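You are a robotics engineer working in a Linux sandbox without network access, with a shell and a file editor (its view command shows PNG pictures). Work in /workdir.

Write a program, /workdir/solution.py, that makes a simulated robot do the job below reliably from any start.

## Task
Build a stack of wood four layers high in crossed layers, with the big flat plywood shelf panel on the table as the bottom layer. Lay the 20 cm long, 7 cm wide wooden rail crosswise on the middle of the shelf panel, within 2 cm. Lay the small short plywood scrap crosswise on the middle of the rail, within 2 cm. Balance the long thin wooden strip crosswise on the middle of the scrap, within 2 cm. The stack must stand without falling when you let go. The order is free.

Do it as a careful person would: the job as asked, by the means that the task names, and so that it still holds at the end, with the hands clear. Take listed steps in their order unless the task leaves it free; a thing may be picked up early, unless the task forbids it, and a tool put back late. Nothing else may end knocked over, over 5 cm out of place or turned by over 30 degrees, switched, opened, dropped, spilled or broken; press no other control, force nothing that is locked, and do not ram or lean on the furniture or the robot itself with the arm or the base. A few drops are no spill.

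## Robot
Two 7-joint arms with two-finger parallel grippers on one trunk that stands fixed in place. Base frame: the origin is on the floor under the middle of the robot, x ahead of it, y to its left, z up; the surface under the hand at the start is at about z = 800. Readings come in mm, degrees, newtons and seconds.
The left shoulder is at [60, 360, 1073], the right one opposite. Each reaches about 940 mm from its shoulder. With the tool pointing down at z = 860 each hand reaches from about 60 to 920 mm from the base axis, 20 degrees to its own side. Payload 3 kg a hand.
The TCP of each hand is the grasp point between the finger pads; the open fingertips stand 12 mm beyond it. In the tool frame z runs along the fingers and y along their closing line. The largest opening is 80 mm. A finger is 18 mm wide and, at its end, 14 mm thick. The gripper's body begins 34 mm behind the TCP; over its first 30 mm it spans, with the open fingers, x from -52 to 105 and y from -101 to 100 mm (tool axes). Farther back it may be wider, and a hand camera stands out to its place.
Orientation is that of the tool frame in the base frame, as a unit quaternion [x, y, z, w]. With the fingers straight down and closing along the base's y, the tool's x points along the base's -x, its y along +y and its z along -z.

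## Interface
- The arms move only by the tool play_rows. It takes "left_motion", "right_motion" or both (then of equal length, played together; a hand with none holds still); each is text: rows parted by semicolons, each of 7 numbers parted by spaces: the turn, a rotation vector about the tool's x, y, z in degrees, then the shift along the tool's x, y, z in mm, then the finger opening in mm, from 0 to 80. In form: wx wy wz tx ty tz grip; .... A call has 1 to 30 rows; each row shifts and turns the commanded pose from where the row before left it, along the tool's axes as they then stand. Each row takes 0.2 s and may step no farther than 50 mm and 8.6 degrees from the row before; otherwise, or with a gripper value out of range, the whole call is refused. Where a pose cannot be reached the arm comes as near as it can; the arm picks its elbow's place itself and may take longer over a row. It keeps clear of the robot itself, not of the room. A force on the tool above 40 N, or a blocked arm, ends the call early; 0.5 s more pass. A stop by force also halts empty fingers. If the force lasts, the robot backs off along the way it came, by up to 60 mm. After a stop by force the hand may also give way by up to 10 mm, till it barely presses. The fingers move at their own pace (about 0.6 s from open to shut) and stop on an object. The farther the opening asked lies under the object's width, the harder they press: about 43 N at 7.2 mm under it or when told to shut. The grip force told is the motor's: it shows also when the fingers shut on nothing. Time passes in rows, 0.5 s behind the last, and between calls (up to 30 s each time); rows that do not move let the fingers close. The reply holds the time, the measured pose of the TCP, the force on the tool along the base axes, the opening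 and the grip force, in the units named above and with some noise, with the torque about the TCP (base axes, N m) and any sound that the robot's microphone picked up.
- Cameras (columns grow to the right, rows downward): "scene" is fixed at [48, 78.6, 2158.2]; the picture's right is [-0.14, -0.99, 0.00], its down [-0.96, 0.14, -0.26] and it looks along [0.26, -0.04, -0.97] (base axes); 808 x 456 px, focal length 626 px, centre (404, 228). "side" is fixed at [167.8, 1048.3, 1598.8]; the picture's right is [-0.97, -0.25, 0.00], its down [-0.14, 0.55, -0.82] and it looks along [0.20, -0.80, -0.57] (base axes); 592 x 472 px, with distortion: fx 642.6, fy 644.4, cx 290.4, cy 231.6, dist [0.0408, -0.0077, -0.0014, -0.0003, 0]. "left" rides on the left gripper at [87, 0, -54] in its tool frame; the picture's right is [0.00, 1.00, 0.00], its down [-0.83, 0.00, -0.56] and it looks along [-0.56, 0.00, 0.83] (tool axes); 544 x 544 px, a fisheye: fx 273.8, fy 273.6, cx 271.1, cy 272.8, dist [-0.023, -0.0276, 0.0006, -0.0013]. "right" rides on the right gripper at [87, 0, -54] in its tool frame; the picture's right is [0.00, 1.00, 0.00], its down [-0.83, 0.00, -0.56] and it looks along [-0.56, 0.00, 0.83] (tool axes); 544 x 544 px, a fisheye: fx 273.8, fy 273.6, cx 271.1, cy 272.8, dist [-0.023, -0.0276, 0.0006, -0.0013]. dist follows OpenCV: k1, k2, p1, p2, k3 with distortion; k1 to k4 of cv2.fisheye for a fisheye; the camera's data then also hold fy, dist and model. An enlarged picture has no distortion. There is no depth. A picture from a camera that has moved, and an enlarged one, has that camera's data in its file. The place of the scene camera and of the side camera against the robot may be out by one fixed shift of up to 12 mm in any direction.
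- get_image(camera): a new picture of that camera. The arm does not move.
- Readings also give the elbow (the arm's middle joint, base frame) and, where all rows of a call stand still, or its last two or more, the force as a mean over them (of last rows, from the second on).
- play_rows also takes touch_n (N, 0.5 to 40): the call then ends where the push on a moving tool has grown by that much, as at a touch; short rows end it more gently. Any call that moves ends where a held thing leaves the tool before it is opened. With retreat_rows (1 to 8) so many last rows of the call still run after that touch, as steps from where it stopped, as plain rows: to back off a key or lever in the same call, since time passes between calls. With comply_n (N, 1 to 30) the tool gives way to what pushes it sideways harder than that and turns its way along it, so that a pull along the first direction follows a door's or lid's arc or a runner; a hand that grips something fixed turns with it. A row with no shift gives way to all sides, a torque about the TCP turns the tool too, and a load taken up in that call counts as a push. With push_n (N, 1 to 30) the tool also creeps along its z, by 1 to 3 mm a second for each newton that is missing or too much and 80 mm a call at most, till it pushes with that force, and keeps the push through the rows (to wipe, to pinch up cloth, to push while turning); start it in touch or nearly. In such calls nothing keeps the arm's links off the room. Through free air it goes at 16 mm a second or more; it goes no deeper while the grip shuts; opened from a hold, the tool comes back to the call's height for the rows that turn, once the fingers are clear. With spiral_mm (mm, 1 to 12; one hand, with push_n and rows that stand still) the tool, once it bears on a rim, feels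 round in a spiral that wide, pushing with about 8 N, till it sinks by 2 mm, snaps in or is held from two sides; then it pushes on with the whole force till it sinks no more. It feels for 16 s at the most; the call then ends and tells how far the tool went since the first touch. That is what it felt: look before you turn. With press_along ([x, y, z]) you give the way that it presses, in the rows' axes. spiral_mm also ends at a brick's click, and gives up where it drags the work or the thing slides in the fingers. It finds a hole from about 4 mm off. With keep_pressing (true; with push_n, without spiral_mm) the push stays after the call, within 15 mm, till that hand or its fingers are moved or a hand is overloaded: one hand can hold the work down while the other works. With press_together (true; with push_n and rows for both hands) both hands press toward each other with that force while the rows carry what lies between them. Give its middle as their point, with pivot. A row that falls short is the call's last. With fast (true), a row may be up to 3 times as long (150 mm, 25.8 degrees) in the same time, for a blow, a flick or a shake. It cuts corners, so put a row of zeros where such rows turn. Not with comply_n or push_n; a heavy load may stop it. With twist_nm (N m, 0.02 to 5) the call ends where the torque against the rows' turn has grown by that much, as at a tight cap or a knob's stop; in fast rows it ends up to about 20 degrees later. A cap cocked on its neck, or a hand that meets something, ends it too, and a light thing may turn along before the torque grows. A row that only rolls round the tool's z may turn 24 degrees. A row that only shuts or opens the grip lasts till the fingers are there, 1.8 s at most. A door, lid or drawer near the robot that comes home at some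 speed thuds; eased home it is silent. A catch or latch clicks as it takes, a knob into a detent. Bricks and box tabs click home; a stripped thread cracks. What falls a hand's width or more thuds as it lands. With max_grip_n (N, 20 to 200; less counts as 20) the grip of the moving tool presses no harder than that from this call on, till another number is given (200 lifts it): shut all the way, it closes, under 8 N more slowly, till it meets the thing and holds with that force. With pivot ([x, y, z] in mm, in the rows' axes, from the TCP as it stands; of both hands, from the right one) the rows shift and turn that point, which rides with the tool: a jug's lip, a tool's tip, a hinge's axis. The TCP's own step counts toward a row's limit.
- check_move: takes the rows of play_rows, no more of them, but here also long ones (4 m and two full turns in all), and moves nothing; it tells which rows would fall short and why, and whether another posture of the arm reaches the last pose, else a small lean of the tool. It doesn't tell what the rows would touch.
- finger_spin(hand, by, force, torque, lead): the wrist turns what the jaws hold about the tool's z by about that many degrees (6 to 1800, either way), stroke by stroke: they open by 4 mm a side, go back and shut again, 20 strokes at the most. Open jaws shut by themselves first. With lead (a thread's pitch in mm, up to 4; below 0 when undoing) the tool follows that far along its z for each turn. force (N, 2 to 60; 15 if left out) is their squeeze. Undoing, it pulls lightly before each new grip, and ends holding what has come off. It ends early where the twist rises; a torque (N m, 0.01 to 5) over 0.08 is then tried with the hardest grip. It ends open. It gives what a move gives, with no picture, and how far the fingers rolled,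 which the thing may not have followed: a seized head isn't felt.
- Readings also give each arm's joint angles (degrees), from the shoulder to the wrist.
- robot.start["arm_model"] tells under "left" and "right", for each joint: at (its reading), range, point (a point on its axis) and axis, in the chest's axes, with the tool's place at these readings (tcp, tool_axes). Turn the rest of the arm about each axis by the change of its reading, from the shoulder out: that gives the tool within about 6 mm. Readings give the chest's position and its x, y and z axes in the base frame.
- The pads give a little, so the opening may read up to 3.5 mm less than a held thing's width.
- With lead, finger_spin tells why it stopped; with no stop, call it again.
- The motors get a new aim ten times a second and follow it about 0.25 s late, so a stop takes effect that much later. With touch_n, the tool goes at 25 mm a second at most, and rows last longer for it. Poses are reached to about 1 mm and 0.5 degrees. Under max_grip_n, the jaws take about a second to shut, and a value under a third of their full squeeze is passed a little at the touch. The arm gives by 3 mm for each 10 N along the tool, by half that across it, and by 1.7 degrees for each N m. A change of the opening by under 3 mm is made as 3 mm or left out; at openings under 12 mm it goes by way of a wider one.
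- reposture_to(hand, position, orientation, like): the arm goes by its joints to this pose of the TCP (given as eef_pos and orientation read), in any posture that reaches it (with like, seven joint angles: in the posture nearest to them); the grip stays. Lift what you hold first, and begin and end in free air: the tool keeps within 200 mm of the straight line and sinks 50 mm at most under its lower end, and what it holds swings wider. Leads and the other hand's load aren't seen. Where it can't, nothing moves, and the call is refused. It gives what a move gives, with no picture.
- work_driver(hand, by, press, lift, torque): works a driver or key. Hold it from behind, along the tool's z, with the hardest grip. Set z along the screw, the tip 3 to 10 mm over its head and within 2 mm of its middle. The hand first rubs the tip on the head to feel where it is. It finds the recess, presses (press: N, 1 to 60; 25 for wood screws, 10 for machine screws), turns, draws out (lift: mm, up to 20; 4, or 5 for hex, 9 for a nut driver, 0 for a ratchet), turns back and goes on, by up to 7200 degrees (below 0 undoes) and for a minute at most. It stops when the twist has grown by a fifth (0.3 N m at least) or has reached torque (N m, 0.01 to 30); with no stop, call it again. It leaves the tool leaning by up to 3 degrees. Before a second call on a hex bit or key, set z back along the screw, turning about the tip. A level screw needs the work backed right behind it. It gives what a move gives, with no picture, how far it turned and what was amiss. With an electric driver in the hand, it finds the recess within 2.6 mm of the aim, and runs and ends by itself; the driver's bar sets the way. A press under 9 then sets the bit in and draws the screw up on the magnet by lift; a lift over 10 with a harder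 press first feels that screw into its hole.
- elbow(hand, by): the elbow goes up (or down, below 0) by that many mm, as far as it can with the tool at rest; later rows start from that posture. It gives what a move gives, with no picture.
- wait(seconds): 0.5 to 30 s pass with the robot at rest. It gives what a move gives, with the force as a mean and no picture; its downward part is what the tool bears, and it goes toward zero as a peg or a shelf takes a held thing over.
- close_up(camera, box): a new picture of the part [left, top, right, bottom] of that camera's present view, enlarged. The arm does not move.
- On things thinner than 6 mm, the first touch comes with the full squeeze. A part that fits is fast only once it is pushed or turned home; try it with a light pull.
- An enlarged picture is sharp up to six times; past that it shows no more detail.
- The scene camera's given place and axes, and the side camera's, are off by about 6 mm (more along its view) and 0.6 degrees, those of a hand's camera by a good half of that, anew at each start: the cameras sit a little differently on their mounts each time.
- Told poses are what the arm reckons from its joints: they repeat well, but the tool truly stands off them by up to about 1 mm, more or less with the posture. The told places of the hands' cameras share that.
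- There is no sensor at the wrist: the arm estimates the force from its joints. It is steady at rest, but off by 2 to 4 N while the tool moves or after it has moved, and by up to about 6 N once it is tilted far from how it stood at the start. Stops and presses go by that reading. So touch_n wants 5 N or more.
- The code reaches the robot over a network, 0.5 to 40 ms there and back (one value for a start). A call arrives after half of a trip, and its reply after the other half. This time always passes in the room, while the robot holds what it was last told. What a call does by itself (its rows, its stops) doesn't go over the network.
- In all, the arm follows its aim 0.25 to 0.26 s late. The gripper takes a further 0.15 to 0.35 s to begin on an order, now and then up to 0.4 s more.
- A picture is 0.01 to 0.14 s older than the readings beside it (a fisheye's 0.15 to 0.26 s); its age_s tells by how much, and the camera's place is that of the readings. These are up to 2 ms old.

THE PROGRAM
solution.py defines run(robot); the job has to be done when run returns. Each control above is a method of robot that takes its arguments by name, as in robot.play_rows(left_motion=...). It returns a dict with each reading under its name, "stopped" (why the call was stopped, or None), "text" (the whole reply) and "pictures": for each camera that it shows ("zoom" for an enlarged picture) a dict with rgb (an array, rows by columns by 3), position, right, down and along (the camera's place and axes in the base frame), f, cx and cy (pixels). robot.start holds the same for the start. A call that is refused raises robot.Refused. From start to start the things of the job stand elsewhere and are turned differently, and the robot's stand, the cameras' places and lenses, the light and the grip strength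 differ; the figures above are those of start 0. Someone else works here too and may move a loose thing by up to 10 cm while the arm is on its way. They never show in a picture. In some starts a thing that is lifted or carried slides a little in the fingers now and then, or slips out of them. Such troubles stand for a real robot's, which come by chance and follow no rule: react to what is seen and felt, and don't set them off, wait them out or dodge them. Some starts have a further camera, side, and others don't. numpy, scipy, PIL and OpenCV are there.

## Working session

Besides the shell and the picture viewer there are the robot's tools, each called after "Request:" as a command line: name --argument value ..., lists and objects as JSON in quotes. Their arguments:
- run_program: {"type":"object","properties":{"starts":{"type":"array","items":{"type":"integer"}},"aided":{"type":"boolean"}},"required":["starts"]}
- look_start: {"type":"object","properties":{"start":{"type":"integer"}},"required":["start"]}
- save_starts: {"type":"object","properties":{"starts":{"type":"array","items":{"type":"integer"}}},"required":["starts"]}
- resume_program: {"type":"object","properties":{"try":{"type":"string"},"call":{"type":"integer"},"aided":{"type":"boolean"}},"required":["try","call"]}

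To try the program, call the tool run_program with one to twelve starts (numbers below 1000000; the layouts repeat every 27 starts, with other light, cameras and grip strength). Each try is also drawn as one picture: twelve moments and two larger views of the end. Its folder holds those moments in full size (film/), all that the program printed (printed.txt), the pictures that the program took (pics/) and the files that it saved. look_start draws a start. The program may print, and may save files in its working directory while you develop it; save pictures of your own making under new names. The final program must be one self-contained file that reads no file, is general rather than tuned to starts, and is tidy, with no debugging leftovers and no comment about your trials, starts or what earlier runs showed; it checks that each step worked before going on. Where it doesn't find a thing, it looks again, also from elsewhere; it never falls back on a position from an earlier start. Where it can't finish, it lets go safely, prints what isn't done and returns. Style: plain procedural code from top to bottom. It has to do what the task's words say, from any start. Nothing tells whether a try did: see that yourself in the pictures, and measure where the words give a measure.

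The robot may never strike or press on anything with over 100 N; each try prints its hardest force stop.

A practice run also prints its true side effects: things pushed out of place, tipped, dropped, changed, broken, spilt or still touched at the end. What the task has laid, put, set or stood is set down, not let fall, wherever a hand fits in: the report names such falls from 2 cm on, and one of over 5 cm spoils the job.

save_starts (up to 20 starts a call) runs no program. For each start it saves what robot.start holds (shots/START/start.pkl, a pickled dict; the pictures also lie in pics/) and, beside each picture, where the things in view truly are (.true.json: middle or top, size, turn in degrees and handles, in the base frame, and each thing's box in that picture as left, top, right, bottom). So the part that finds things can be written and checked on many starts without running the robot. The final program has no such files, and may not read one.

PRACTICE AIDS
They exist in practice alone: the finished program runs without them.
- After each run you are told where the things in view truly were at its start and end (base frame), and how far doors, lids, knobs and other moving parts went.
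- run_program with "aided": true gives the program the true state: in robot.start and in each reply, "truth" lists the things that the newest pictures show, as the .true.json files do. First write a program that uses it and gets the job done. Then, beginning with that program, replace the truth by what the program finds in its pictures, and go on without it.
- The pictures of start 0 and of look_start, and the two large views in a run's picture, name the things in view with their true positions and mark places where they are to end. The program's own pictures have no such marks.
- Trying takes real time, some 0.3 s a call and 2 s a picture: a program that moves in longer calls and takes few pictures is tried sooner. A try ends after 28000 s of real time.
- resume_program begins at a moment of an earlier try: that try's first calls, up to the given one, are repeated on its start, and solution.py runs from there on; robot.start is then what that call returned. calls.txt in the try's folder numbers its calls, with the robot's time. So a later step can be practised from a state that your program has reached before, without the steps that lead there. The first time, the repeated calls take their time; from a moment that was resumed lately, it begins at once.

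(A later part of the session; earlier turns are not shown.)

View /workdir/runs/017_start146/film.png

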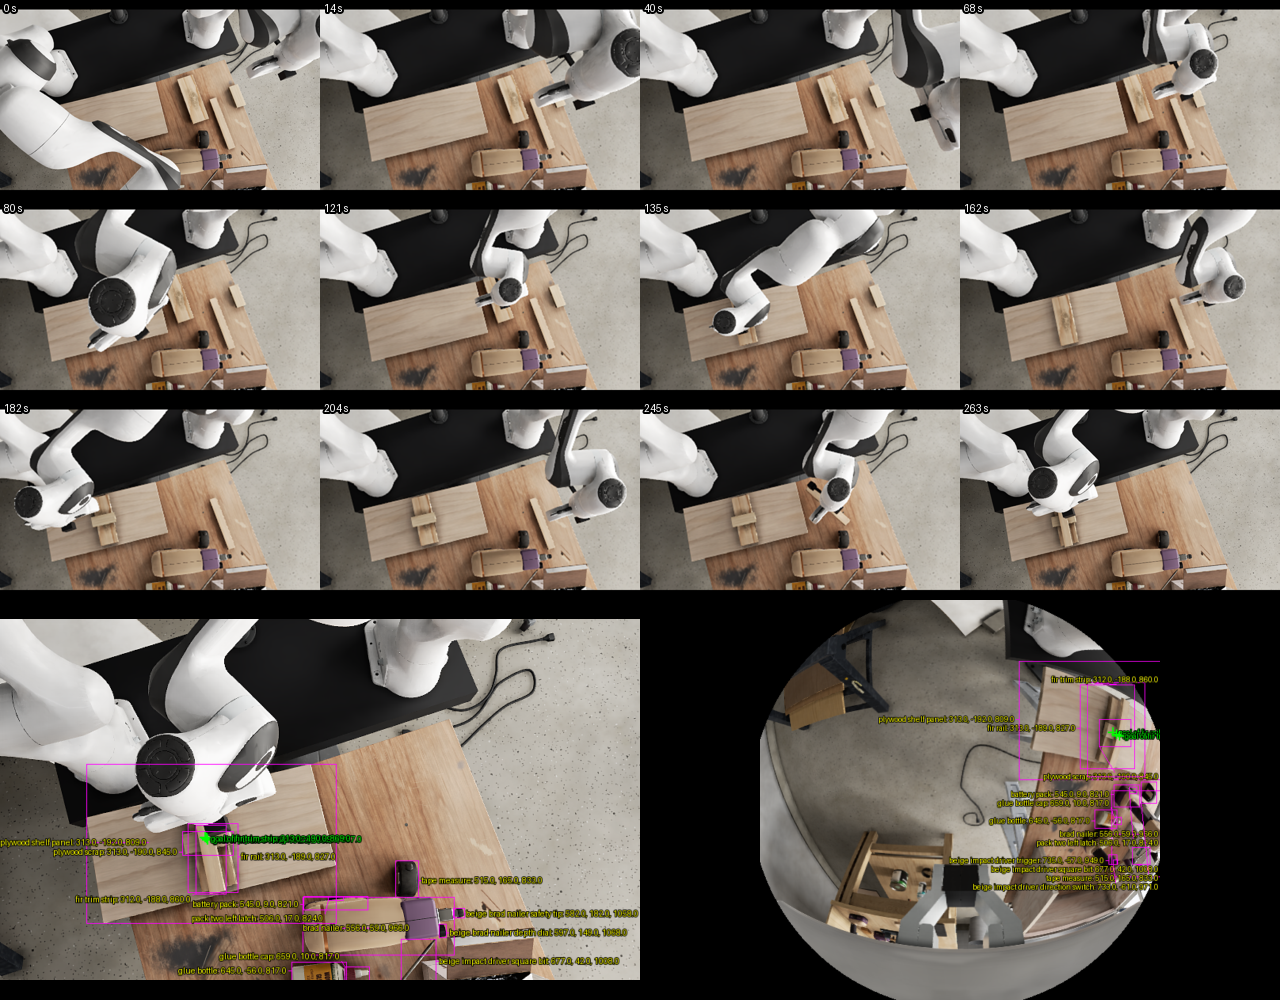

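Request:
run_program --starts '[144,145,148,149,151,152,154,155,156]'

```text
start 144: the program ran to its end; ended at 265 s after 137 calls; force stops 1, the hardest at 40 N; side effects: none; picture: runs/018_start144/film.png
truly, at the start (base frame, mm): fir rail middle [366.0, 179.0, 809.0], turned -180.0 degrees; plywood shelf panel middle [410.0, -120.0, 809.0], turned 90.0 degrees; plywood scrap middle [699.0, 407.0, 809.0], turned -180.0 degrees; fir trim strip middle [365.0, 317.0, 806.0], turned -180.0 degrees; brad nailer middle [606.0, 110.0, 966.0], turned 78.0 degrees; beige brad nailer trigger middle [600.0, 82.0, 960.0], slid to -0.0 (shut 0.0, open 7.0); pack two left latch middle [556.0, 67.0, 824.0], turned to -0.0 degrees (shut 0.0, open 8.0); battery pack middle [595.0, 59.0, 821.0], turned 78.0 degrees; beige brad nailer depth dial middle [647.0, 199.0, 1068.0], turned to 90.0 degrees (shut 0.0, open 180.0); beige impact driver square bit middle [727.0, 92.0, 1008.0], turned to 0.0 degrees (shut 0.0, open 360.0); pack two right latch middle [634.0, 51.0, 824.0], turned to -0.0 degrees (shut 0.0, open 8.0); beige brad nailer safety tip middle [632.0, 232.0, 1058.0], slid to -0.0 (shut 0.0, open 7.0); tape measure middle [565.0, 215.0, 833.0], turned 160.0 degrees; glue bottle middle [695.0, -5.0, 817.0], turned -12.0 degrees; beige impact driver trigger middle [786.0, -6.0, 949.0], slid to -0.0 (shut 0.0, open 7.0); glue bottle cap middle [709.0, 61.0, 817.0], turned -12.0 degrees
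truly, at the end (base frame, mm): fir rail middle [409.0, -118.0, 827.0], turned 180.0 degrees; plywood shelf panel middle [410.0, -120.0, 809.0], turned 90.0 degrees; plywood scrap middle [410.0, -118.0, 845.0], turned 90.0 degrees; fir trim strip middle [409.0, -118.0, 860.0], turned 180.0 degrees; beige brad nailer trigger middle [600.0, 82.0, 960.0], slid to -0.0 (shut 0.0, open 7.0); brad nailer middle [606.0, 110.0, 966.0], turned 78.0 degrees; pack two left latch middle [556.0, 67.0, 824.0], turned to -0.0 degrees (shut 0.0, open 8.0); battery pack middle [595.0, 59.0, 821.0], turned 78.0 degrees; pack two right latch middle [634.0, 51.0, 824.0], turned to -0.0 degrees (shut 0.0, open 8.0); beige brad nailer depth dial middle [647.0, 199.0, 1068.0], turned to 90.0 degrees (shut 0.0, open 180.0); beige impact driver square bit middle [727.0, 92.0, 1008.0], turned to 0.0 degrees (shut 0.0, open 360.0); beige brad nailer safety tip middle [632.0, 232.0, 1058.0], slid to -0.0 (shut 0.0, open 7.0); glue bottle middle [695.0, -5.0, 817.0], turned -12.0 degrees; tape measure middle [565.0, 215.0, 833.0], turned 160.0 degrees; glue bottle cap middle [709.0, 61.0, 817.0], turned -12.0 degrees; beige impact driver trigger middle [786.0, -6.0, 949.0], slid to -0.0 (shut 0.0, open 7.0)
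truly, parts that move: beige brad nailer trigger slides from 0 (shut) to 7 (open) mm: -0 at the start, -0 to -0 on the way, -0 at the end; pack two left latch turns from 0 (shut) to 8 (open) degrees: -0 at the start, -0 to -0 on the way, -0 at the end; beige brad nailer depth dial turns from 0 (shut) to 180 (open) degrees: 90 at the start, 90 to 90 on the way, 90 at the end; beige impact driver square bit turns from 0 (shut) to 360 (open) degrees: 0 at the start, 0 to 0 on the way, 0 at the end; pack two right latch turns from 0 (shut) to 8 (open) degrees: -0 at the start, -0 to -0 on the way, -0 at the end; beige brad nailer safety tip slides from 0 (shut) to 7 (open) mm: -0 at the start, -0 to -0 on the way, -0 at the end; beige impact driver trigger slides from 0 (shut) to 7 (open) mm: -0 at the start, -0 to -0 on the way, -0 at the end; screw carton lid turns from 0 (shut) to 175 (open) degrees: 147.1 at the start, 147.1 to 147.1 on the way, 147.1 at the end
The stack stands.

start 145: the program ran to its end; ended at 245 s after 137 calls; force stops 0; side effects: none; picture: runs/018_start145/film.png
truly, at the start (base frame, mm): fir rail middle [362.0, 177.0, 809.0], turned -180.0 degrees; plywood shelf panel middle [360.0, -120.0, 809.0], turned 90.0 degrees; plywood scrap middle [407.0, 272.0, 809.0], turned 180.0 degrees; fir trim strip middle [401.0, 343.0, 806.0], turned 180.0 degrees; beige impact driver direction switch middle [733.0, -11.0, 971.0], slid to 4.0 (shut -4.0, open 4.0); impact driver middle [738.0, -11.0, 942.0], turned 120.0 degrees; beige impact driver square bit middle [677.0, 92.0, 1008.0], turned to 0.0 degrees (shut 0.0, open 360.0); beige impact driver trigger middle [735.0, -7.0, 949.0], slid to -0.0 (shut 0.0, open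 7.0); brad nailer middle [556.0, 109.0, 966.0], turned 78.0 degrees; beige brad nailer trigger middle [550.0, 81.0, 960.0], slid to -0.0 (shut 0.0, open 7.0); screw carton lid middle [656.0, 267.0, 1035.0], turned to 147.1 degrees (shut 0.0, open 175.0); glue bottle middle [645.0, -6.0, 817.0], turned -12.0 degrees; pack two right latch middle [584.0, 51.0, 824.0], turned to -0.0 degrees (shut 0.0, open 8.0); pack one left latch middle [710.0, -41.0, 824.0], turned to -0.0 degrees (shut 0.0, open 8.0); glue bottle cap middle [659.0, 60.0, 817.0], turned -12.0 degrees; battery pack middle [545.0, 59.0, 821.0], turned 78.0 degrees
truly, at the end (base frame, mm): fir rail middle [363.0, -119.0, 827.0], turned 180.0 degrees; plywood shelf panel middle [360.0, -120.0, 809.0], turned 90.0 degrees; plywood scrap middle [363.0, -117.0, 845.0], turned 90.0 degrees; fir trim strip middle [362.0, -115.0, 860.0], turned -180.0 degrees; beige brad nailer trigger middle [550.0, 81.0, 960.0], slid to -0.0 (shut 0.0, open 7.0); brad nailer middle [556.0, 109.0, 966.0], turned 78.0 degrees; pack two left latch middle [506.0, 67.0, 824.0], turned to -0.0 degrees (shut 0.0, open 8.0); battery pack middle [545.0, 59.0, 821.0], turned 78.0 degrees; beige impact driver square bit middle [677.0, 92.0, 1008.0], turned to 0.0 degrees (shut 0.0, open 360.0); glue bottle middle [645.0, -6.0, 817.0], turned -12.0 degrees; tape measure middle [515.0, 215.0, 833.0], turned 160.0 degrees; beige impact driver direction switch middle [733.0, -11.0, 971.0], slid to 4.0 (shut -4.0, open 4.0); glue bottle cap middle [659.0, 60.0, 817.0], turned -12.0 degrees; beige impact driver trigger middle [735.0, -7.0, 949.0], slid to -0.0 (shut 0.0, open 7.0); impact driver middle [738.0, -11.0, 942.0], turned 120.0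 degrees; pack one left latch middle [710.0, -41.0, 824.0], turned to -0.0 degrees (shut 0.0, open 8.0)
truly, parts that move: beige impact driver direction switch slides from -4 (shut) to 4 (open) mm: 4 at the start, 4 to 4 on the way, 4 at the end; beige impact driver square bit turns from 0 (shut) to 360 (open) degrees: 0 at the start, 0 to 0 on the way, 0 at the end; beige impact driver trigger slides from 0 (shut) to 7 (open) mm: -0 at the start, -0 to -0 on the way, -0 at the end; beige brad nailer trigger slides from 0 (shut) to 7 (open) mm: -0 at the start, -0 to -0 on the way, -0 at the end; screw carton lid turns from 0 (shut) to 175 (open) degrees: 147.1 at the start, 147.1 to 147.1 on the way, 147.1 at the end; pack two right latch turns from 0 (shut) to 8 (open) degrees: -0 at the start, -0 to -0 on the way, -0 at the end; pack one left latch turns from 0 (shut) to 8 (open) degrees: -0 at the start, -0 to -0 on the way, -0 at the end; screw carton second flap turns from 0 (shut) to 170 (open) degrees: 36 at the start, 36 to 36 on the way, 36 at the end
The stack stands.

start 148: the program ran to its end; ended at 186 s after 94 calls; force stops 0; side effects: none; picture: runs/018_start148/film.png
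truly, at the start (base frame, mm): fir rail middle [291.0, 195.0, 809.0], turned 180.0 degrees; plywood shelf panel middle [360.0, -120.0, 809.0], turned 90.0 degrees; plywood scrap middle [536.0, 287.0, 809.0], turned 180.0 degrees; fir trim strip middle [489.0, 365.0, 806.0], turned 180.0 degrees; beige impact driver direction switch middle [733.0, -11.0, 971.0], slid to 4.0 (shut -4.0, open 4.0); beige impact driver square bit middle [677.0, 92.0, 1008.0], turned to 0.0 degrees (shut 0.0, open 360.0); impact driver middle [738.0, -11.0, 942.0], turned 120.0 degrees; beige impact driver trigger middle [735.0, -7.0, 949.0], slid to -0.0 (shut 0.0, open 7.0); brad nailer middle [556.0, 109.0, 966.0], turned 78.0 degrees; beige brad nailer trigger middle [550.0, 81.0, 960.0], slid to -0.0 (shut 0.0, open 7.0); glue bottle middle [645.0, -6.0, 817.0], turned -12.0 degrees; pack one left latch middle [710.0, -41.0, 824.0], turned to -0.0 degrees (shut 0.0, open 8.0); pack two right latch middle [584.0, 51.0, 824.0], turned to -0.0 degrees (shut 0.0, open 8.0); glue bottle cap middle [659.0, 60.0, 817.0], turned -12.0 degrees; battery pack middle [744.0, -21.0, 821.0], turned 120.0 degrees; beige brad nailer depth dial middle [597.0, 199.0, 1068.0], turned to 90.0 degrees (shut 0.0, open 180.0)
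truly, at the end (base frame, mm): fir rail middle [359.0, -120.0, 827.0], turned 180.0 degrees; plywood shelf panel middle [360.0, -120.0, 809.0], turned 90.0 degrees; plywood scrap middle [359.0, -119.0, 845.0], turned 90.0 degrees; fir trim strip middle [359.0, -119.0, 860.0], turned 180.0 degrees; beige brad nailer trigger middle [550.0, 81.0, 960.0], slid to -0.0 (shut 0.0, open 7.0); brad nailer middle [556.0, 109.0, 966.0], turned 78.0 degrees; pack two left latch middle [506.0, 67.0, 824.0], turned to -0.0 degrees (shut 0.0, open 8.0); battery pack middle [545.0, 59.0, 821.0], turned 78.0 degrees; pack two right latch middle [584.0, 51.0, 824.0], turned to -0.0 degrees (shut 0.0, open 8.0); beige brad nailer depth dial middle [597.0, 199.0, 1068.0], turned to 90.0 degrees (shut 0.0, open 180.0); beige impact driver square bit middle [677.0, 92.0, 1008.0], turned to 0.0 degrees (shut 0.0, open 360.0); glue bottle middle [645.0, -6.0, 817.0], turned -12.0 degrees; beige brad nailer safety tip middle [582.0, 232.0, 1058.0], slid to -0.0 (shut 0.0, open 7.0); tape measure middle [515.0, 215.0, 833.0], turned 160.0 degrees; beige impact driver direction switch middle [733.0, -11.0, 971.0], slid to 4.0 (shut -4.0, open 4.0); glue bottle cap middle [659.0, 60.0, 817.0], turned -12.0 degrees
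truly, parts that move: beige impact driver direction switch slides from -4 (shut) to 4 (open) mm: 4 at the start, 4 to 4 on the way, 4 at the end; beige impact driver square bit turns from 0 (shut) to 360 (open) degrees: 0 at the start, 0 to 0 on the way, 0 at the end; beige impact driver trigger slides from 0 (shut) to 7 (open) mm: -0 at the start, -0 to -0 on the way, -0 at the end; beige brad nailer trigger slides from 0 (shut) to 7 (open) mm: -0 at the start, -0 to -0 on the way, -0 at the end; pack one left latch turns from 0 (shut) to 8 (open) degrees: -0 at the start, -0 to -0 on the way, -0 at the end; pack two right latch turns from 0 (shut) to 8 (open) degrees: -0 at the start, -0 to -0 on the way, -0 at the end; beige brad nailer depth dial turns from 0 (shut) to 180 (open) degrees: 90 at the start, 90 to 90 on the way, 90 at the end; beige brad nailer safety tip slides from 0 (shut) to 7 (open) mm: -0 at the start, -0 to -0 on the way, -0 at the end
The stack stands.

start 149: the program ran to its end; ended at 233 s after 120 calls; force stops 0; side effects: none; picture: runs/018_start149/film.png
truly, at the start (base frame, mm): fir rail middle [357.0, 149.0, 809.0], turned -180.0 degrees; plywood shelf panel middle [410.0, -170.0, 809.0], turned 90.0 degrees; plywood scrap middle [638.0, 349.0, 809.0], turned -180.0 degrees; fir trim strip middle [417.0, 234.0, 806.0], turned -180.0 degrees; beige brad nailer trigger middle [600.0, 32.0, 960.0], slid to -0.0 (shut 0.0, open 7.0); brad nailer middle [606.0, 60.0, 966.0], turned 78.0 degrees; pack two left latch middle [556.0, 17.0, 824.0], turned to -0.0 degrees (shut 0.0, open 8.0); beige brad nailer safety tip middle [632.0, 182.0, 1058.0], slid to -0.0 (shut 0.0, open 7.0); battery pack middle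 [595.0, 9.0, 821.0], turned 78.0 degrees; pack two right latch middle [634.0, 1.0, 824.0], turned to -0.0 degrees (shut 0.0, open 8.0); tape measure middle [565.0, 165.0, 833.0], turned 160.0 degrees; beige brad nailer depth dial middle [647.0, 149.0, 1068.0], turned to 90.0 degrees (shut 0.0, open 180.0); beige impact driver square bit middle [727.0, 42.0, 1008.0], turned to 0.0 degrees (shut 0.0, open 360.0); screw carton lid middle [706.0, 217.0, 1035.0], turned to 147.1 degrees (shut 0.0, open 175.0); glue bottle middle [695.0, -55.0, 817.0], turned -12.0 degrees; glue bottle cap middle [709.0, 11.0, 817.0], turned -12.0 degrees
truly, at the end (base frame, mm): fir rail middle [413.0, -171.0, 827.0], turned -180.0 degrees; plywood shelf panel middle [410.0, -170.0, 809.0], turned 90.0 degrees; plywood scrap middle [415.0, -170.0, 845.0], turned 90.0 degrees; fir trim strip middle [416.0, -173.0, 860.0], turned -180.0 degrees; beige brad nailer trigger middle [600.0, 32.0, 960.0], slid to -0.0 (shut 0.0, open 7.0); brad nailer middle [606.0, 60.0, 966.0], turned 78.0 degrees; pack two left latch middle [556.0, 17.0, 824.0], turned to -0.0 degrees (shut 0.0, open 8.0); battery pack middle [595.0, 9.0, 821.0], turned 78.0 degrees; pack two right latch middle [634.0, 1.0, 824.0], turned to -0.0 degrees (shut 0.0, open 8.0); beige brad nailer depth dial middle [647.0, 149.0, 1068.0], turned to 90.0 degrees (shut 0.0, open 180.0); beige impact driver square bit middle [727.0, 42.0, 1008.0], turned to 0.0 degrees (shut 0.0, open 360.0); glue bottle middle [695.0, -55.0, 817.0], turned -12.0 degrees; beige brad nailer safety tip middle [632.0, 182.0, 1058.0], slid to -0.0 (shut 0.0, open 7.0); tape measure middle [565.0, 165.0, 833.0], turned 160.0 degrees; beige impact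 driver direction switch middle [783.0, -61.0, 971.0], slid to 4.0 (shut -4.0, open 4.0); glue bottle cap middle [709.0, 11.0, 817.0], turned -12.0 degrees
truly, parts that move: beige brad nailer trigger slides from 0 (shut) to 7 (open) mm: -0 at the start, -0 to -0 on the way, -0 at the end; pack two left latch turns from 0 (shut) to 8 (open) degrees: -0 at the start, -0 to -0 on the way, -0 at the end; beige brad nailer safety tip slides from 0 (shut) to 7 (open) mm: -0 at the start, -0 to -0 on the way, -0 at the end; pack two right latch turns from 0 (shut) to 8 (open) degrees: -0 at the start, -0 to -0 on the way, -0 at the end; beige brad nailer depth dial turns from 0 (shut) to 180 (open) degrees: 90 at the start, 90 to 90 on the way, 90 at the end; beige impact driver square bit turns from 0 (shut) to 360 (open) degrees: 0 at the start, 0 to 0 on the way, 0 at the end; screw carton lid turns from 0 (shut) to 175 (open) degrees: 147.1 at the start, 147.1 to 147.1 on the way, 147.1 at the end; beige impact driver trigger slides from 0 (shut) to 7 (open) mm: -0 at the start, -0 to -0 on the way, -0 at the end
The stack stands.

start 151: the program ran to its end; ended at 180 s after 94 calls; force stops 0; side effects: none; picture: runs/018_start151/film.png
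truly, at the start (base frame, mm): fir rail middle [440.0, 334.0, 809.0], turned -180.0 degrees; plywood shelf panel middle [410.0, -170.0, 809.0], turned 90.0 degrees; plywood scrap middle [638.0, 337.0, 809.0], turned 180.0 degrees; fir trim strip middle [489.0, 226.0, 806.0], turned 180.0 degrees; brad nailer middle [606.0, 59.0, 966.0], turned 78.0 degrees; beige brad nailer trigger middle [600.0, 31.0, 960.0], slid to -0.0 (shut 0.0, open 7.0); pack two left latch middle [556.0, 17.0, 824.0], turned to -0.0 degrees (shut 0.0, open 8.0); beige brad nailer depth dial middle [647.0, 149.0, 1068.0], turned to 90.0 degrees (shut 0.0, open 180.0); beige brad nailer safety tip middle [632.0, 182.0, 1058.0], slid to -0.0 (shut 0.0, open 7.0); battery pack middle [595.0, 9.0, 821.0], turned 78.0 degrees; pack two right latch middle [634.0, 1.0, 824.0], turned to -0.0 degrees (shut 0.0, open 8.0); beige impact driver square bit middle [727.0, 42.0, 1008.0], turned to 0.0 degrees (shut 0.0, open 360.0); tape measure middle [565.0, 165.0, 833.0], turned 160.0 degrees; screw carton lid middle [706.0, 217.0, 1035.0], turned to 147.1 degrees (shut 0.0, open 175.0); glue bottle cap middle [709.0, 10.0, 817.0], turned -12.0 degrees; glue bottle middle [695.0, -56.0, 817.0], turned -12.0 degrees
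truly, at the end (base frame, mm): fir rail middle [412.0, -170.0, 827.0], turned -180.0 degrees; plywood shelf panel middle [410.0, -170.0, 809.0], turned 90.0 degrees; plywood scrap middle [412.0, -172.0, 845.0], turned 90.0 degrees; fir trim strip middle [411.0, -172.0, 860.0], turned -180.0 degrees; beige brad nailer trigger middle [600.0, 31.0, 960.0], slid to -0.0 (shut 0.0, open 7.0); brad nailer middle [606.0, 59.0, 966.0], turned 78.0 degrees; pack two left latch middle [556.0, 17.0, 824.0], turned to -0.0 degrees (shut 0.0, open 8.0); battery pack middle [595.0, 9.0, 821.0], turned 78.0 degrees; pack two right latch middle [634.0, 1.0, 824.0], turned to -0.0 degrees (shut 0.0, open 8.0); beige brad nailer depth dial middle [647.0, 149.0, 1068.0], turned to 90.0 degrees (shut 0.0, open 180.0); beige impact driver square bit middle [727.0, 42.0, 1008.0], turned to 0.0 degrees (shut 0.0, open 360.0); glue bottle middle [695.0, -56.0, 817.0], turned -12.0 degrees; beige brad nailer safety tip middle [632.0, 182.0, 1058.0], slid to -0.0 (shut 0.0, open 7.0); tape measure middle [565.0, 165.0, 833.0], turned 160.0 degrees; beige impact driver direction switch middle [783.0, -61.0, 971.0], slid to 4.0 (shut -4.0, open 4.0); glue bottle cap middle [709.0, 10.0, 817.0], turned -12.0 degrees
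truly, parts that move: beige brad nailer trigger slides from 0 (shut) to 7 (open) mm: -0 at the start, -0 to -0 on the way, -0 at the end; pack two left latch turns from 0 (shut) to 8 (open) degrees: -0 at the start, -0 to -0 on the way, -0 at the end; beige brad nailer depth dial turns from 0 (shut) to 180 (open) degrees: 90 at the start, 90 to 90 on the way, 90 at the end; beige brad nailer safety tip slides from 0 (shut) to 7 (open) mm: -0 at the start, -0 to -0 on the way, -0 at the end; pack two right latch turns from 0 (shut) to 8 (open) degrees: -0 at the start, -0 to -0 on the way, -0 at the end; beige impact driver square bit turns from 0 (shut) to 360 (open) degrees: 0 at the start, 0 to 0 on the way, 0 at the end; screw carton lid turns from 0 (shut) to 175 (open) degrees: 147.1 at the start, 147.1 to 147.1 on the way, 147.1 at the end; screw carton second flap turns from 0 (shut) to 170 (open) degrees: 36 at the start, 36 to 36 on the way, 36 at the end
The stack stands.

start 152: the program ran to its end; ended at 200 s after 107 calls; force stops 0; side effects: none; picture: runs/018_start152/film.png
truly, at the start (base frame, mm): fir rail middle [311.0, 138.0, 809.0], turned -180.0 degrees; plywood shelf panel middle [360.0, -170.0, 809.0], turned 90.0 degrees; plywood scrap middle [571.0, 265.0, 809.0], turned 180.0 degrees; fir trim strip middle [416.0, 356.0, 806.0], turned 180.0 degrees; brad nailer middle [556.0, 59.0, 966.0], turned 78.0 degrees; beige brad nailer trigger middle [550.0, 31.0, 960.0], slid to -0.0 (shut 0.0, open 7.0); screw carton lid middle [656.0, 217.0, 1035.0], turned to 147.1 degrees (shut 0.0, open 175.0); beige brad nailer safety tip middle [582.0, 182.0, 1058.0], slid to -0.0 (shut 0.0, open 7.0); beige brad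 nailer depth dial middle [597.0, 149.0, 1068.0], turned to 90.0 degrees (shut 0.0, open 180.0); pack two left latch middle [506.0, 17.0, 824.0], turned to -0.0 degrees (shut 0.0, open 8.0); beige impact driver square bit middle [677.0, 42.0, 1008.0], turned to 0.0 degrees (shut 0.0, open 360.0); battery pack middle [545.0, 9.0, 821.0], turned 78.0 degrees; screw carton second flap middle [749.0, 243.0, 1023.0], turned to 36.0 degrees (shut 0.0, open 170.0); pack two right latch middle [584.0, 1.0, 824.0], turned to -0.0 degrees (shut 0.0, open 8.0); tape measure middle [515.0, 165.0, 833.0], turned 160.0 degrees; beige impact driver direction switch middle [733.0, -61.0, 971.0], slid to 4.0 (shut -4.0, open 4.0)
truly, at the end (base frame, mm): fir rail middle [360.0, -168.0, 827.0], turned 180.0 degrees; plywood shelf panel middle [360.0, -170.0, 809.0], turned 90.0 degrees; plywood scrap middle [361.0, -167.0, 845.0], turned -90.0 degrees; fir trim strip middle [361.0, -167.0, 860.0], turned 179.0 degrees; beige brad nailer trigger middle [550.0, 31.0, 960.0], slid to -0.0 (shut 0.0, open 7.0); brad nailer middle [556.0, 59.0, 966.0], turned 78.0 degrees; pack two left latch middle [506.0, 17.0, 824.0], turned to -0.0 degrees (shut 0.0, open 8.0); battery pack middle [545.0, 9.0, 821.0], turned 78.0 degrees; pack two right latch middle [584.0, 1.0, 824.0], turned to -0.0 degrees (shut 0.0, open 8.0); beige brad nailer depth dial middle [597.0, 149.0, 1068.0], turned to 90.0 degrees (shut 0.0, open 180.0); beige impact driver square bit middle [677.0, 42.0, 1008.0], turned to 0.0 degrees (shut 0.0, open 360.0); beige brad nailer safety tip middle [582.0, 182.0, 1058.0], slid to -0.0 (shut 0.0, open 7.0); glue bottle middle [645.0, -56.0, 817.0], turned -12.0 degrees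; tape measure middle [515.0, 165.0, 833.0], turned 160.0 degrees; beige impact driver direction switch middle [733.0, -61.0, 971.0], slid to 4.0 (shut -4.0, open 4.0); glue bottle cap middle [659.0, 10.0, 817.0], turned -12.0 degrees
truly, parts that move: beige brad nailer trigger slides from 0 (shut) to 7 (open) mm: -0 at the start, -0 to -0 on the way, -0 at the end; screw carton lid turns from 0 (shut) to 175 (open) degrees: 147.1 at the start, 147.1 to 147.1 on the way, 147.1 at the end; beige brad nailer safety tip slides from 0 (shut) to 7 (open) mm: -0 at the start, -0 to -0 on the way, -0 at the end; beige brad nailer depth dial turns from 0 (shut) to 180 (open) degrees: 90 at the start, 90 to 90 on the way, 90 at the end; pack two left latch turns from 0 (shut) to 8 (open) degrees: -0 at the start, -0 to -0 on the way, -0 at the end; beige impact driver square bit turns from 0 (shut) to 360 (open) degrees: 0 at the start, 0 to 0 on the way, 0 at the end; screw carton second flap turns from 0 (shut) to 170 (open) degrees: 36 at the start, 36 to 36 on the way, 36 at the end; pack two right latch turns from 0 (shut) to 8 (open) degrees: -0 at the start, -0 to -0 on the way, -0 at the end
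The stack stands.

start 154: the program ran to its end; ended at 152 s after 79 calls; force stops 0; side effects: none; picture: runs/018_start154/film.png
truly, at the start (base frame, mm): fir rail middle [410.0, 140.0, 809.0], turned -180.0 degrees; plywood shelf panel middle [410.0, -170.0, 809.0], turned 90.0 degrees; plywood scrap middle [502.0, 275.0, 809.0], turned 180.0 degrees; fir trim strip middle [365.0, 223.0, 806.0], turned 180.0 degrees; brad nailer middle [606.0, 59.0, 966.0], turned 78.0 degrees; beige brad nailer trigger middle [600.0, 31.0, 960.0], slid to -0.0 (shut 0.0, open 7.0); beige impact driver square bit middle [727.0, 42.0, 1008.0], turned to 0.0 degrees (shut 0.0, open 360.0); pack two left latch middle [556.0, 17.0, 824.0], turned to -0.0 degrees (shut 0.0, open 8.0); battery pack middle [595.0, 9.0, 821.0], turned 78.0 degrees; beige impact driver direction switch middle [783.0, -61.0, 971.0], slid to 4.0 (shut -4.0, open 4.0); impact driver middle [788.0, -61.0, 942.0], turned 120.0 degrees; beige impact driver trigger middle [785.0, -57.0, 949.0], slid to -0.0 (shut 0.0, open 7.0); glue bottle middle [695.0, -56.0, 817.0], turned -12.0 degrees; beige brad nailer safety tip middle [632.0, 182.0, 1058.0], slid to -0.0 (shut 0.0, open 7.0); glue bottle cap middle [709.0, 10.0, 817.0], turned -12.0 degrees; pack one left latch middle [760.0, -91.0, 824.0], turned to -0.0 degrees (shut 0.0, open 8.0)
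truly, at the end (base frame, mm): fir rail middle [411.0, -168.0, 827.0], turned -180.0 degrees; plywood shelf panel middle [410.0, -170.0, 809.0], turned 90.0 degrees; plywood scrap middle [410.0, -170.0, 845.0], turned 90.0 degrees; fir trim strip middle [410.0, -169.0, 860.0], turned -180.0 degrees; beige brad nailer trigger middle [600.0, 31.0, 960.0], slid to -0.0 (shut 0.0, open 7.0); brad nailer middle [606.0, 59.0, 966.0], turned 78.0 degrees; pack two left latch middle [556.0, 17.0, 824.0], turned to -0.0 degrees (shut 0.0, open 8.0); battery pack middle [595.0, 9.0, 821.0], turned 78.0 degrees; beige impact driver square bit middle [727.0, 42.0, 1008.0], turned to 0.0 degrees (shut 0.0, open 360.0); glue bottle middle [695.0, -56.0, 817.0], turned -12.0 degrees; beige brad nailer safety tip middle [632.0, 182.0, 1058.0], slid to -0.0 (shut 0.0, open 7.0); tape measure middle [565.0, 165.0, 833.0], turned 160.0 degrees; beige impact driver direction switch middle [783.0, -61.0, 971.0], slid to 4.0 (shut -4.0, open 4.0); glue bottle cap middle [709.0, 10.0, 817.0], turned -12.0 degrees; beige impact driver trigger middle [785.0, -57.0, 949.0], slid to -0.0 (shut 0.0, open 7.0); impact driver middle [788.0, -61.0, 942.0], turned 120.0 degrees
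truly, parts that move: beige brad nailer trigger slides from 0 (shut) to 7 (open) mm: -0 at the start, -0 to -0 on the way, -0 at the end; beige impact driver square bit turns from 0 (shut) to 360 (open) degrees: 0 at the start, 0 to 0 on the way, 0 at the end; pack two left latch turns from 0 (shut) to 8 (open) degrees: -0 at the start, -0 to -0 on the way, -0 at the end; beige impact driver direction switch slides from -4 (shut) to 4 (open) mm: 4 at the start, 4 to 4 on the way, 4 at the end; beige impact driver trigger slides from 0 (shut) to 7 (open) mm: -0 at the start, -0 to -0 on the way, -0 at the end; beige brad nailer safety tip slides from 0 (shut) to 7 (open) mm: -0 at the start, -0 to -0 on the way, -0 at the end; pack one left latch turns from 0 (shut) to 8 (open) degrees: -0 at the start, -0 to -0 on the way, -0 at the end; screw carton second flap turns from 0 (shut) to 170 (open) degrees: 36 at the start, 36 to 36 on the way, 36 at the end
The stack stands.

start 155: the program ran to its end; ended at 158 s after 80 calls; force stops 0; side effects: none; picture: runs/018_start155/film.png
truly, at the start (base frame, mm): fir rail middle [351.0, 334.0, 809.0], turned 180.0 degrees; plywood shelf panel middle [410.0, -170.0, 809.0], turned 90.0 degrees; plywood scrap middle [426.0, 184.0, 809.0], turned 180.0 degrees; fir trim strip middle [409.0, 247.0, 806.0], turned 180.0 degrees; brad nailer middle [606.0, 59.0, 966.0], turned 78.0 degrees; beige brad nailer trigger middle [600.0, 31.0, 960.0], slid to -0.0 (shut 0.0, open 7.0); pack two left latch middle [556.0, 17.0, 824.0], turned to -0.0 degrees (shut 0.0, open 8.0); battery pack middle [595.0, 9.0, 821.0], turned 78.0 degrees; beige impact driver square bit middle [727.0, 42.0, 1008.0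], turned to 0.0 degrees (shut 0.0, open 360.0); beige brad nailer depth dial middle [647.0, 149.0, 1068.0], turned to 90.0 degrees (shut 0.0, open 180.0); pack two right latch middle [634.0, 1.0, 824.0], turned to -0.0 degrees (shut 0.0, open 8.0); beige brad nailer safety tip middle [632.0, 182.0, 1058.0], slid to -0.0 (shut 0.0, open 7.0); screw carton lid middle [706.0, 217.0, 1035.0], turned to 147.1 degrees (shut 0.0, open 175.0); glue bottle middle [695.0, -56.0, 817.0], turned -12.0 degrees; beige impact driver direction switch middle [783.0, -61.0, 971.0], slid to 4.0 (shut -4.0, open 4.0); beige impact driver trigger middle [785.0, -57.0, 949.0], slid to -0.0 (shut 0.0, open 7.0)
truly, at the end (base frame, mm): fir rail middle [407.0, -171.0, 827.0], turned -180.0 degrees; plywood shelf panel middle [410.0, -170.0, 809.0], turned 90.0 degrees; plywood scrap middle [408.0, -168.0, 845.0], turned 90.0 degrees; fir trim strip middle [408.0, -167.0, 860.0], turned -180.0 degrees; beige brad nailer trigger middle [600.0, 31.0, 960.0], slid to -0.0 (shut 0.0, open 7.0); brad nailer middle [606.0, 59.0, 966.0], turned 78.0 degrees; pack two left latch middle [556.0, 17.0, 824.0], turned to -0.0 degrees (shut 0.0, open 8.0); battery pack middle [595.0, 9.0, 821.0], turned 78.0 degrees; pack two right latch middle [634.0, 1.0, 824.0], turned to -0.0 degrees (shut 0.0, open 8.0); beige brad nailer depth dial middle [647.0, 149.0, 1068.0], turned to 90.0 degrees (shut 0.0, open 180.0); beige impact driver square bit middle [727.0, 42.0, 1008.0], turned to 0.0 degrees (shut 0.0, open 360.0); beige brad nailer safety tip middle [632.0, 182.0, 1058.0], slid to -0.0 (shut 0.0, open 7.0); glue bottle middle [695.0, -56.0, 817.0], turned -12.0 degrees; tape measure middle [565.0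, 165.0, 833.0], turned 160.0 degrees; beige impact driver direction switch middle [783.0, -61.0, 971.0], slid to 4.0 (shut -4.0, open 4.0); glue bottle cap middle [709.0, 10.0, 817.0], turned -12.0 degrees
truly, parts that move: beige brad nailer trigger slides from 0 (shut) to 7 (open) mm: -0 at the start, -0 to -0 on the way, -0 at the end; pack two left latch turns from 0 (shut) to 8 (open) degrees: -0 at the start, -0 to -0 on the way, -0 at the end; beige impact driver square bit turns from 0 (shut) to 360 (open) degrees: 0 at the start, 0 to 0 on the way, 0 at the end; beige brad nailer depth dial turns from 0 (shut) to 180 (open) degrees: 90 at the start, 90 to 90 on the way, 90 at the end; pack two right latch turns from 0 (shut) to 8 (open) degrees: -0 at the start, -0 to -0 on the way, -0 at the end; beige brad nailer safety tip slides from 0 (shut) to 7 (open) mm: -0 at the start, -0 to -0 on the way, -0 at the end; screw carton lid turns from 0 (shut) to 175 (open) degrees: 147.1 at the start, 147.1 to 147.1 on the way, 147.1 at the end; beige impact driver direction switch slides from -4 (shut) to 4 (open) mm: 4 at the start, 4 to 4 on the way, 4 at the end
The stack stands.

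start 156: the program ran to its end; ended at 188 s after 101 calls; force stops 0; side effects: none; picture: runs/018_start156/film.png
truly, at the start (base frame, mm): fir rail middle [320.0, 160.0, 809.0], turned -180.0 degrees; plywood shelf panel middle [360.0, -170.0, 809.0], turned 90.0 degrees; plywood scrap middle [670.0, 311.0, 809.0], turned 180.0 degrees; fir trim strip middle [454.0, 349.0, 806.0], turned 180.0 degrees; brad nailer middle [556.0, 59.0, 966.0], turned 78.0 degrees; beige impact driver square bit middle [677.0, 42.0, 1008.0], turned to 0.0 degrees (shut 0.0, open 360.0); beige brad nailer trigger middle [550.0, 31.0, 960.0], slid to -0.0 (shut 0.0, open 7.0); impact driver middle [738.0, -61.0, 942.0], turned 120.0 degrees; beige impact driver trigger middle [735.0, -57.0, 949.0], slid to -0.0 (shut 0.0, open 7.0); beige brad nailer depth dial middle [597.0, 149.0, 1068.0], turned to 90.0 degrees (shut 0.0, open 180.0); beige brad nailer safety tip middle [582.0, 182.0, 1058.0], slid to -0.0 (shut 0.0, open 7.0); screw carton first flap middle [728.0, 147.0, 1030.0], turned to 55.0 degrees (shut 0.0, open 170.0); glue bottle middle [645.0, -56.0, 817.0], turned -12.0 degrees; battery pack middle [545.0, 9.0, 821.0], turned 78.0 degrees; pack two left latch middle [506.0, 17.0, 824.0], turned to -0.0 degrees (shut 0.0, open 8.0); screw carton lid middle [656.0, 217.0, 1035.0], turned to 147.1 degrees (shut 0.0, open 175.0)
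truly, at the end (base frame, mm): fir rail middle [361.0, -170.0, 827.0], turned -180.0 degrees; plywood shelf panel middle [360.0, -170.0, 809.0], turned 90.0 degrees; plywood scrap middle [361.0, -170.0, 845.0], turned 90.0 degrees; fir trim strip middle [361.0, -169.0, 860.0], turned 180.0 degrees; beige brad nailer trigger middle [550.0, 31.0, 960.0], slid to -0.0 (shut 0.0, open 7.0); brad nailer middle [556.0, 59.0, 966.0], turned 78.0 degrees; pack two left latch middle [506.0, 17.0, 824.0], turned to -0.0 degrees (shut 0.0, open 8.0); battery pack middle [545.0, 9.0, 821.0], turned 78.0 degrees; beige brad nailer depth dial middle [597.0, 149.0, 1068.0], turned to 90.0 degrees (shut 0.0, open 180.0); beige impact driver square bit middle [677.0, 42.0, 1008.0], turned to 0.0 degrees (shut 0.0, open 360.0); glue bottle middle [645.0, -56.0, 817.0], turned -12.0 degrees; beige brad nailer safety tip middle [582.0, 182.0, 1058.0], slid to -0.0 (shut 0.0, open 7.0); tape measure middle [515.0, 165.0, 833.0], turned 160.0 degrees; beige impact driver direction switch middle [733.0, -61.0, 971.0], slid to 4.0 (shut -4.0, open 4.0); glue bottle cap middle [659.0, 10.0, 817.0], turned -12.0 degrees; beige impact driver trigger middle [735.0, -57.0, 949.0], slid to -0.0 (shut 0.0, open 7.0)
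truly, parts that move: beige impact driver square bit turns from 0 (shut) to 360 (open) degrees: 0 at the start, 0 to 0 on the way, 0 at the end; beige brad nailer trigger slides from 0 (shut) to 7 (open) mm: -0 at the start, -0 to -0 on the way, -0 at the end; beige impact driver trigger slides from 0 (shut) to 7 (open) mm: -0 at the start, -0 to -0 on the way, -0 at the end; beige brad nailer depth dial turns from 0 (shut) to 180 (open) degrees: 90 at the start, 90 to 90 on the way, 90 at the end; beige brad nailer safety tip slides from 0 (shut) to 7 (open) mm: -0 at the start, -0 to -0 on the way, -0 at the end; screw carton first flap turns from 0 (shut) to 170 (open) degrees: 55 at the start, 55 to 55 on the way, 55 at the end; pack two left latch turns from 0 (shut) to 8 (open) degrees: -0 at the start, -0 to -0 on the way, -0 at the end; screw carton lid turns from 0 (shut) to 175 (open) degrees: 147.1 at the start, 147.1 to 152.5 on the way, 148.2 at the end
The stack stands.
```

```bash
cd /workdir/runs; ls 018_start144 018_start144/film; cut -c1-220 018_start144/calls.txt | sed -n 1,140p
```

```text
018_start144:
calls.txt
film
film.png
pics
printed.txt
solution.py

018_start144/film:
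00_0s.png
01_15s.png
02_43s.png
03_78s.png
04_91s.png
05_108s.png
06_142s.png
07_160s.png
08_179s.png
09_200s.png
10_238s.png
11_265s.png
1 2.4 s play_rows
2 8.9 s play_rows
3 9.7 s play_rows
4 11.4 s play_rows
5 11.4 s get_image
6 13.0 s play_rows
7 13.0 s get_image
8 14.6 s play_rows
9 14.6 s get_image
10 18.4 s play_rows
11 18.4 s get_image
12 20.0 s play_rows
13 20.0 s get_image
14 21.6 s play_rows
15 21.6 s get_image
16 34.7 s play_rows
17 34.7 s get_image
18 36.3 s play_rows
19 36.3 s get_image
20 37.9 s play_rows
21 37.9 s get_image
22 43.2 s play_rows
23 43.3 s get_image
24 44.9 s play_rows
25 44.9 s get_image
26 46.4 s play_rows
27 46.4 s get_image
28 71.8 s play_rows
29 73.3 s play_rows
30 74.5 s elbow
31 76.4 s play_rows
32 77.8 s play_rows
33 77.8 s get_image
34 80.1 s play_rows
35 82.6 s play_rows
36 84.7 s play_rows
37 85.8 s play_rows
38 87.5 s play_rows
39 91.2 s play_rows
40 91.3 s get_image
41 92.8 s play_rows
42 92.8 s get_image
43 94.4 s play_rows
44 95.4 s elbow
45 95.4 s get_image
46 99.4 s play_rows
47 99.4 s get_image
48 101.0 s play_rows
49 101.0 s get_image
50 102.5 s play_rows
51 102.5 s get_image
52 107.6 s play_rows
53 107.6 s get_image
54 109.2 s play_rows
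55 109.2 s get_image
56 110.7 s play_rows
57 110.7 s get_image
58 116.0 s play_rows
59 116.0 s get_image
60 117.5 s play_rows
61 117.5 s get_image
62 119.1 s play_rows
63 119.1 s get_image
64 133.6 s play_rows
65 134.9 s play_rows
66 136.7 s play_rows
67 137.5 s elbow
68 139.6 s play_rows
69 139.7 s get_image
70 141.9 s play_rows
71 144.4 s play_rows
72 146.5 s play_rows
73 148.1 s play_rows
74 149.8 s play_rows
75 149.8 s get_image
76 154.0 s play_rows
77 154.0 s get_image
78 155.4 s play_rows
79 159.6 s play_rows
80 161.5 s play_rows
81 163.2 s play_rows
82 167.4 s play_rows
83 168.5 s elbow
84 168.5 s get_image
85 169.9 s play_rows
86 173.7 s play_rows
87 175.4 s play_rows
88 177.3 s play_rows
89 179.1 s play_rows
90 179.9 s elbow
91 179.9 s get_image
92 181.9 s play_rows
93 181.9 s get_image
94 184.7 s play_rows
95 186.8 s play_rows
96 188.8 s play_rows
97 190.3 s play_rows
98 191.8 s play_rows
99 191.9 s get_image
100 193.3 s play_rows
101 197.4 s play_rows
102 199.5 s play_rows
103 201.3 s play_rows
104 204.2 s play_rows
105 205.0 s elbow
106 206.9 s play_rows
107 207.8 s elbow
108 209.7 s play_rows
109 213.6 s play_rows
110 215.0 s play_rows
111 218.9 s play_rows
112 220.2 s elbow
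113 220.2 s get_image
114 221.6 s play_rows
115 225.0 s play_rows
116 226.9 s play_rows
117 228.8 s play_rows
118 232.6 s play_rows
119 232.6 s get_image
120 234.6 s play_rows
121 234.6 s get_image
122 238.3 s play_rows
123 238.4 s get_image
124 239.8 s play_rows
125 243.9 s play_rows
126 245.8 s play_rows
127 247.6 s play_rows
128 252.9 s play_rows
129 252.9 s get_image
130 254.3 s play_rows
131 258.0 s play_rows
132 259.7 s play_rows
133 261.6 s play_rows
134 263.4 s play_rows
135 263.4 s get_image
136 265.4 s play_rows
137 265.4 s get_image
```

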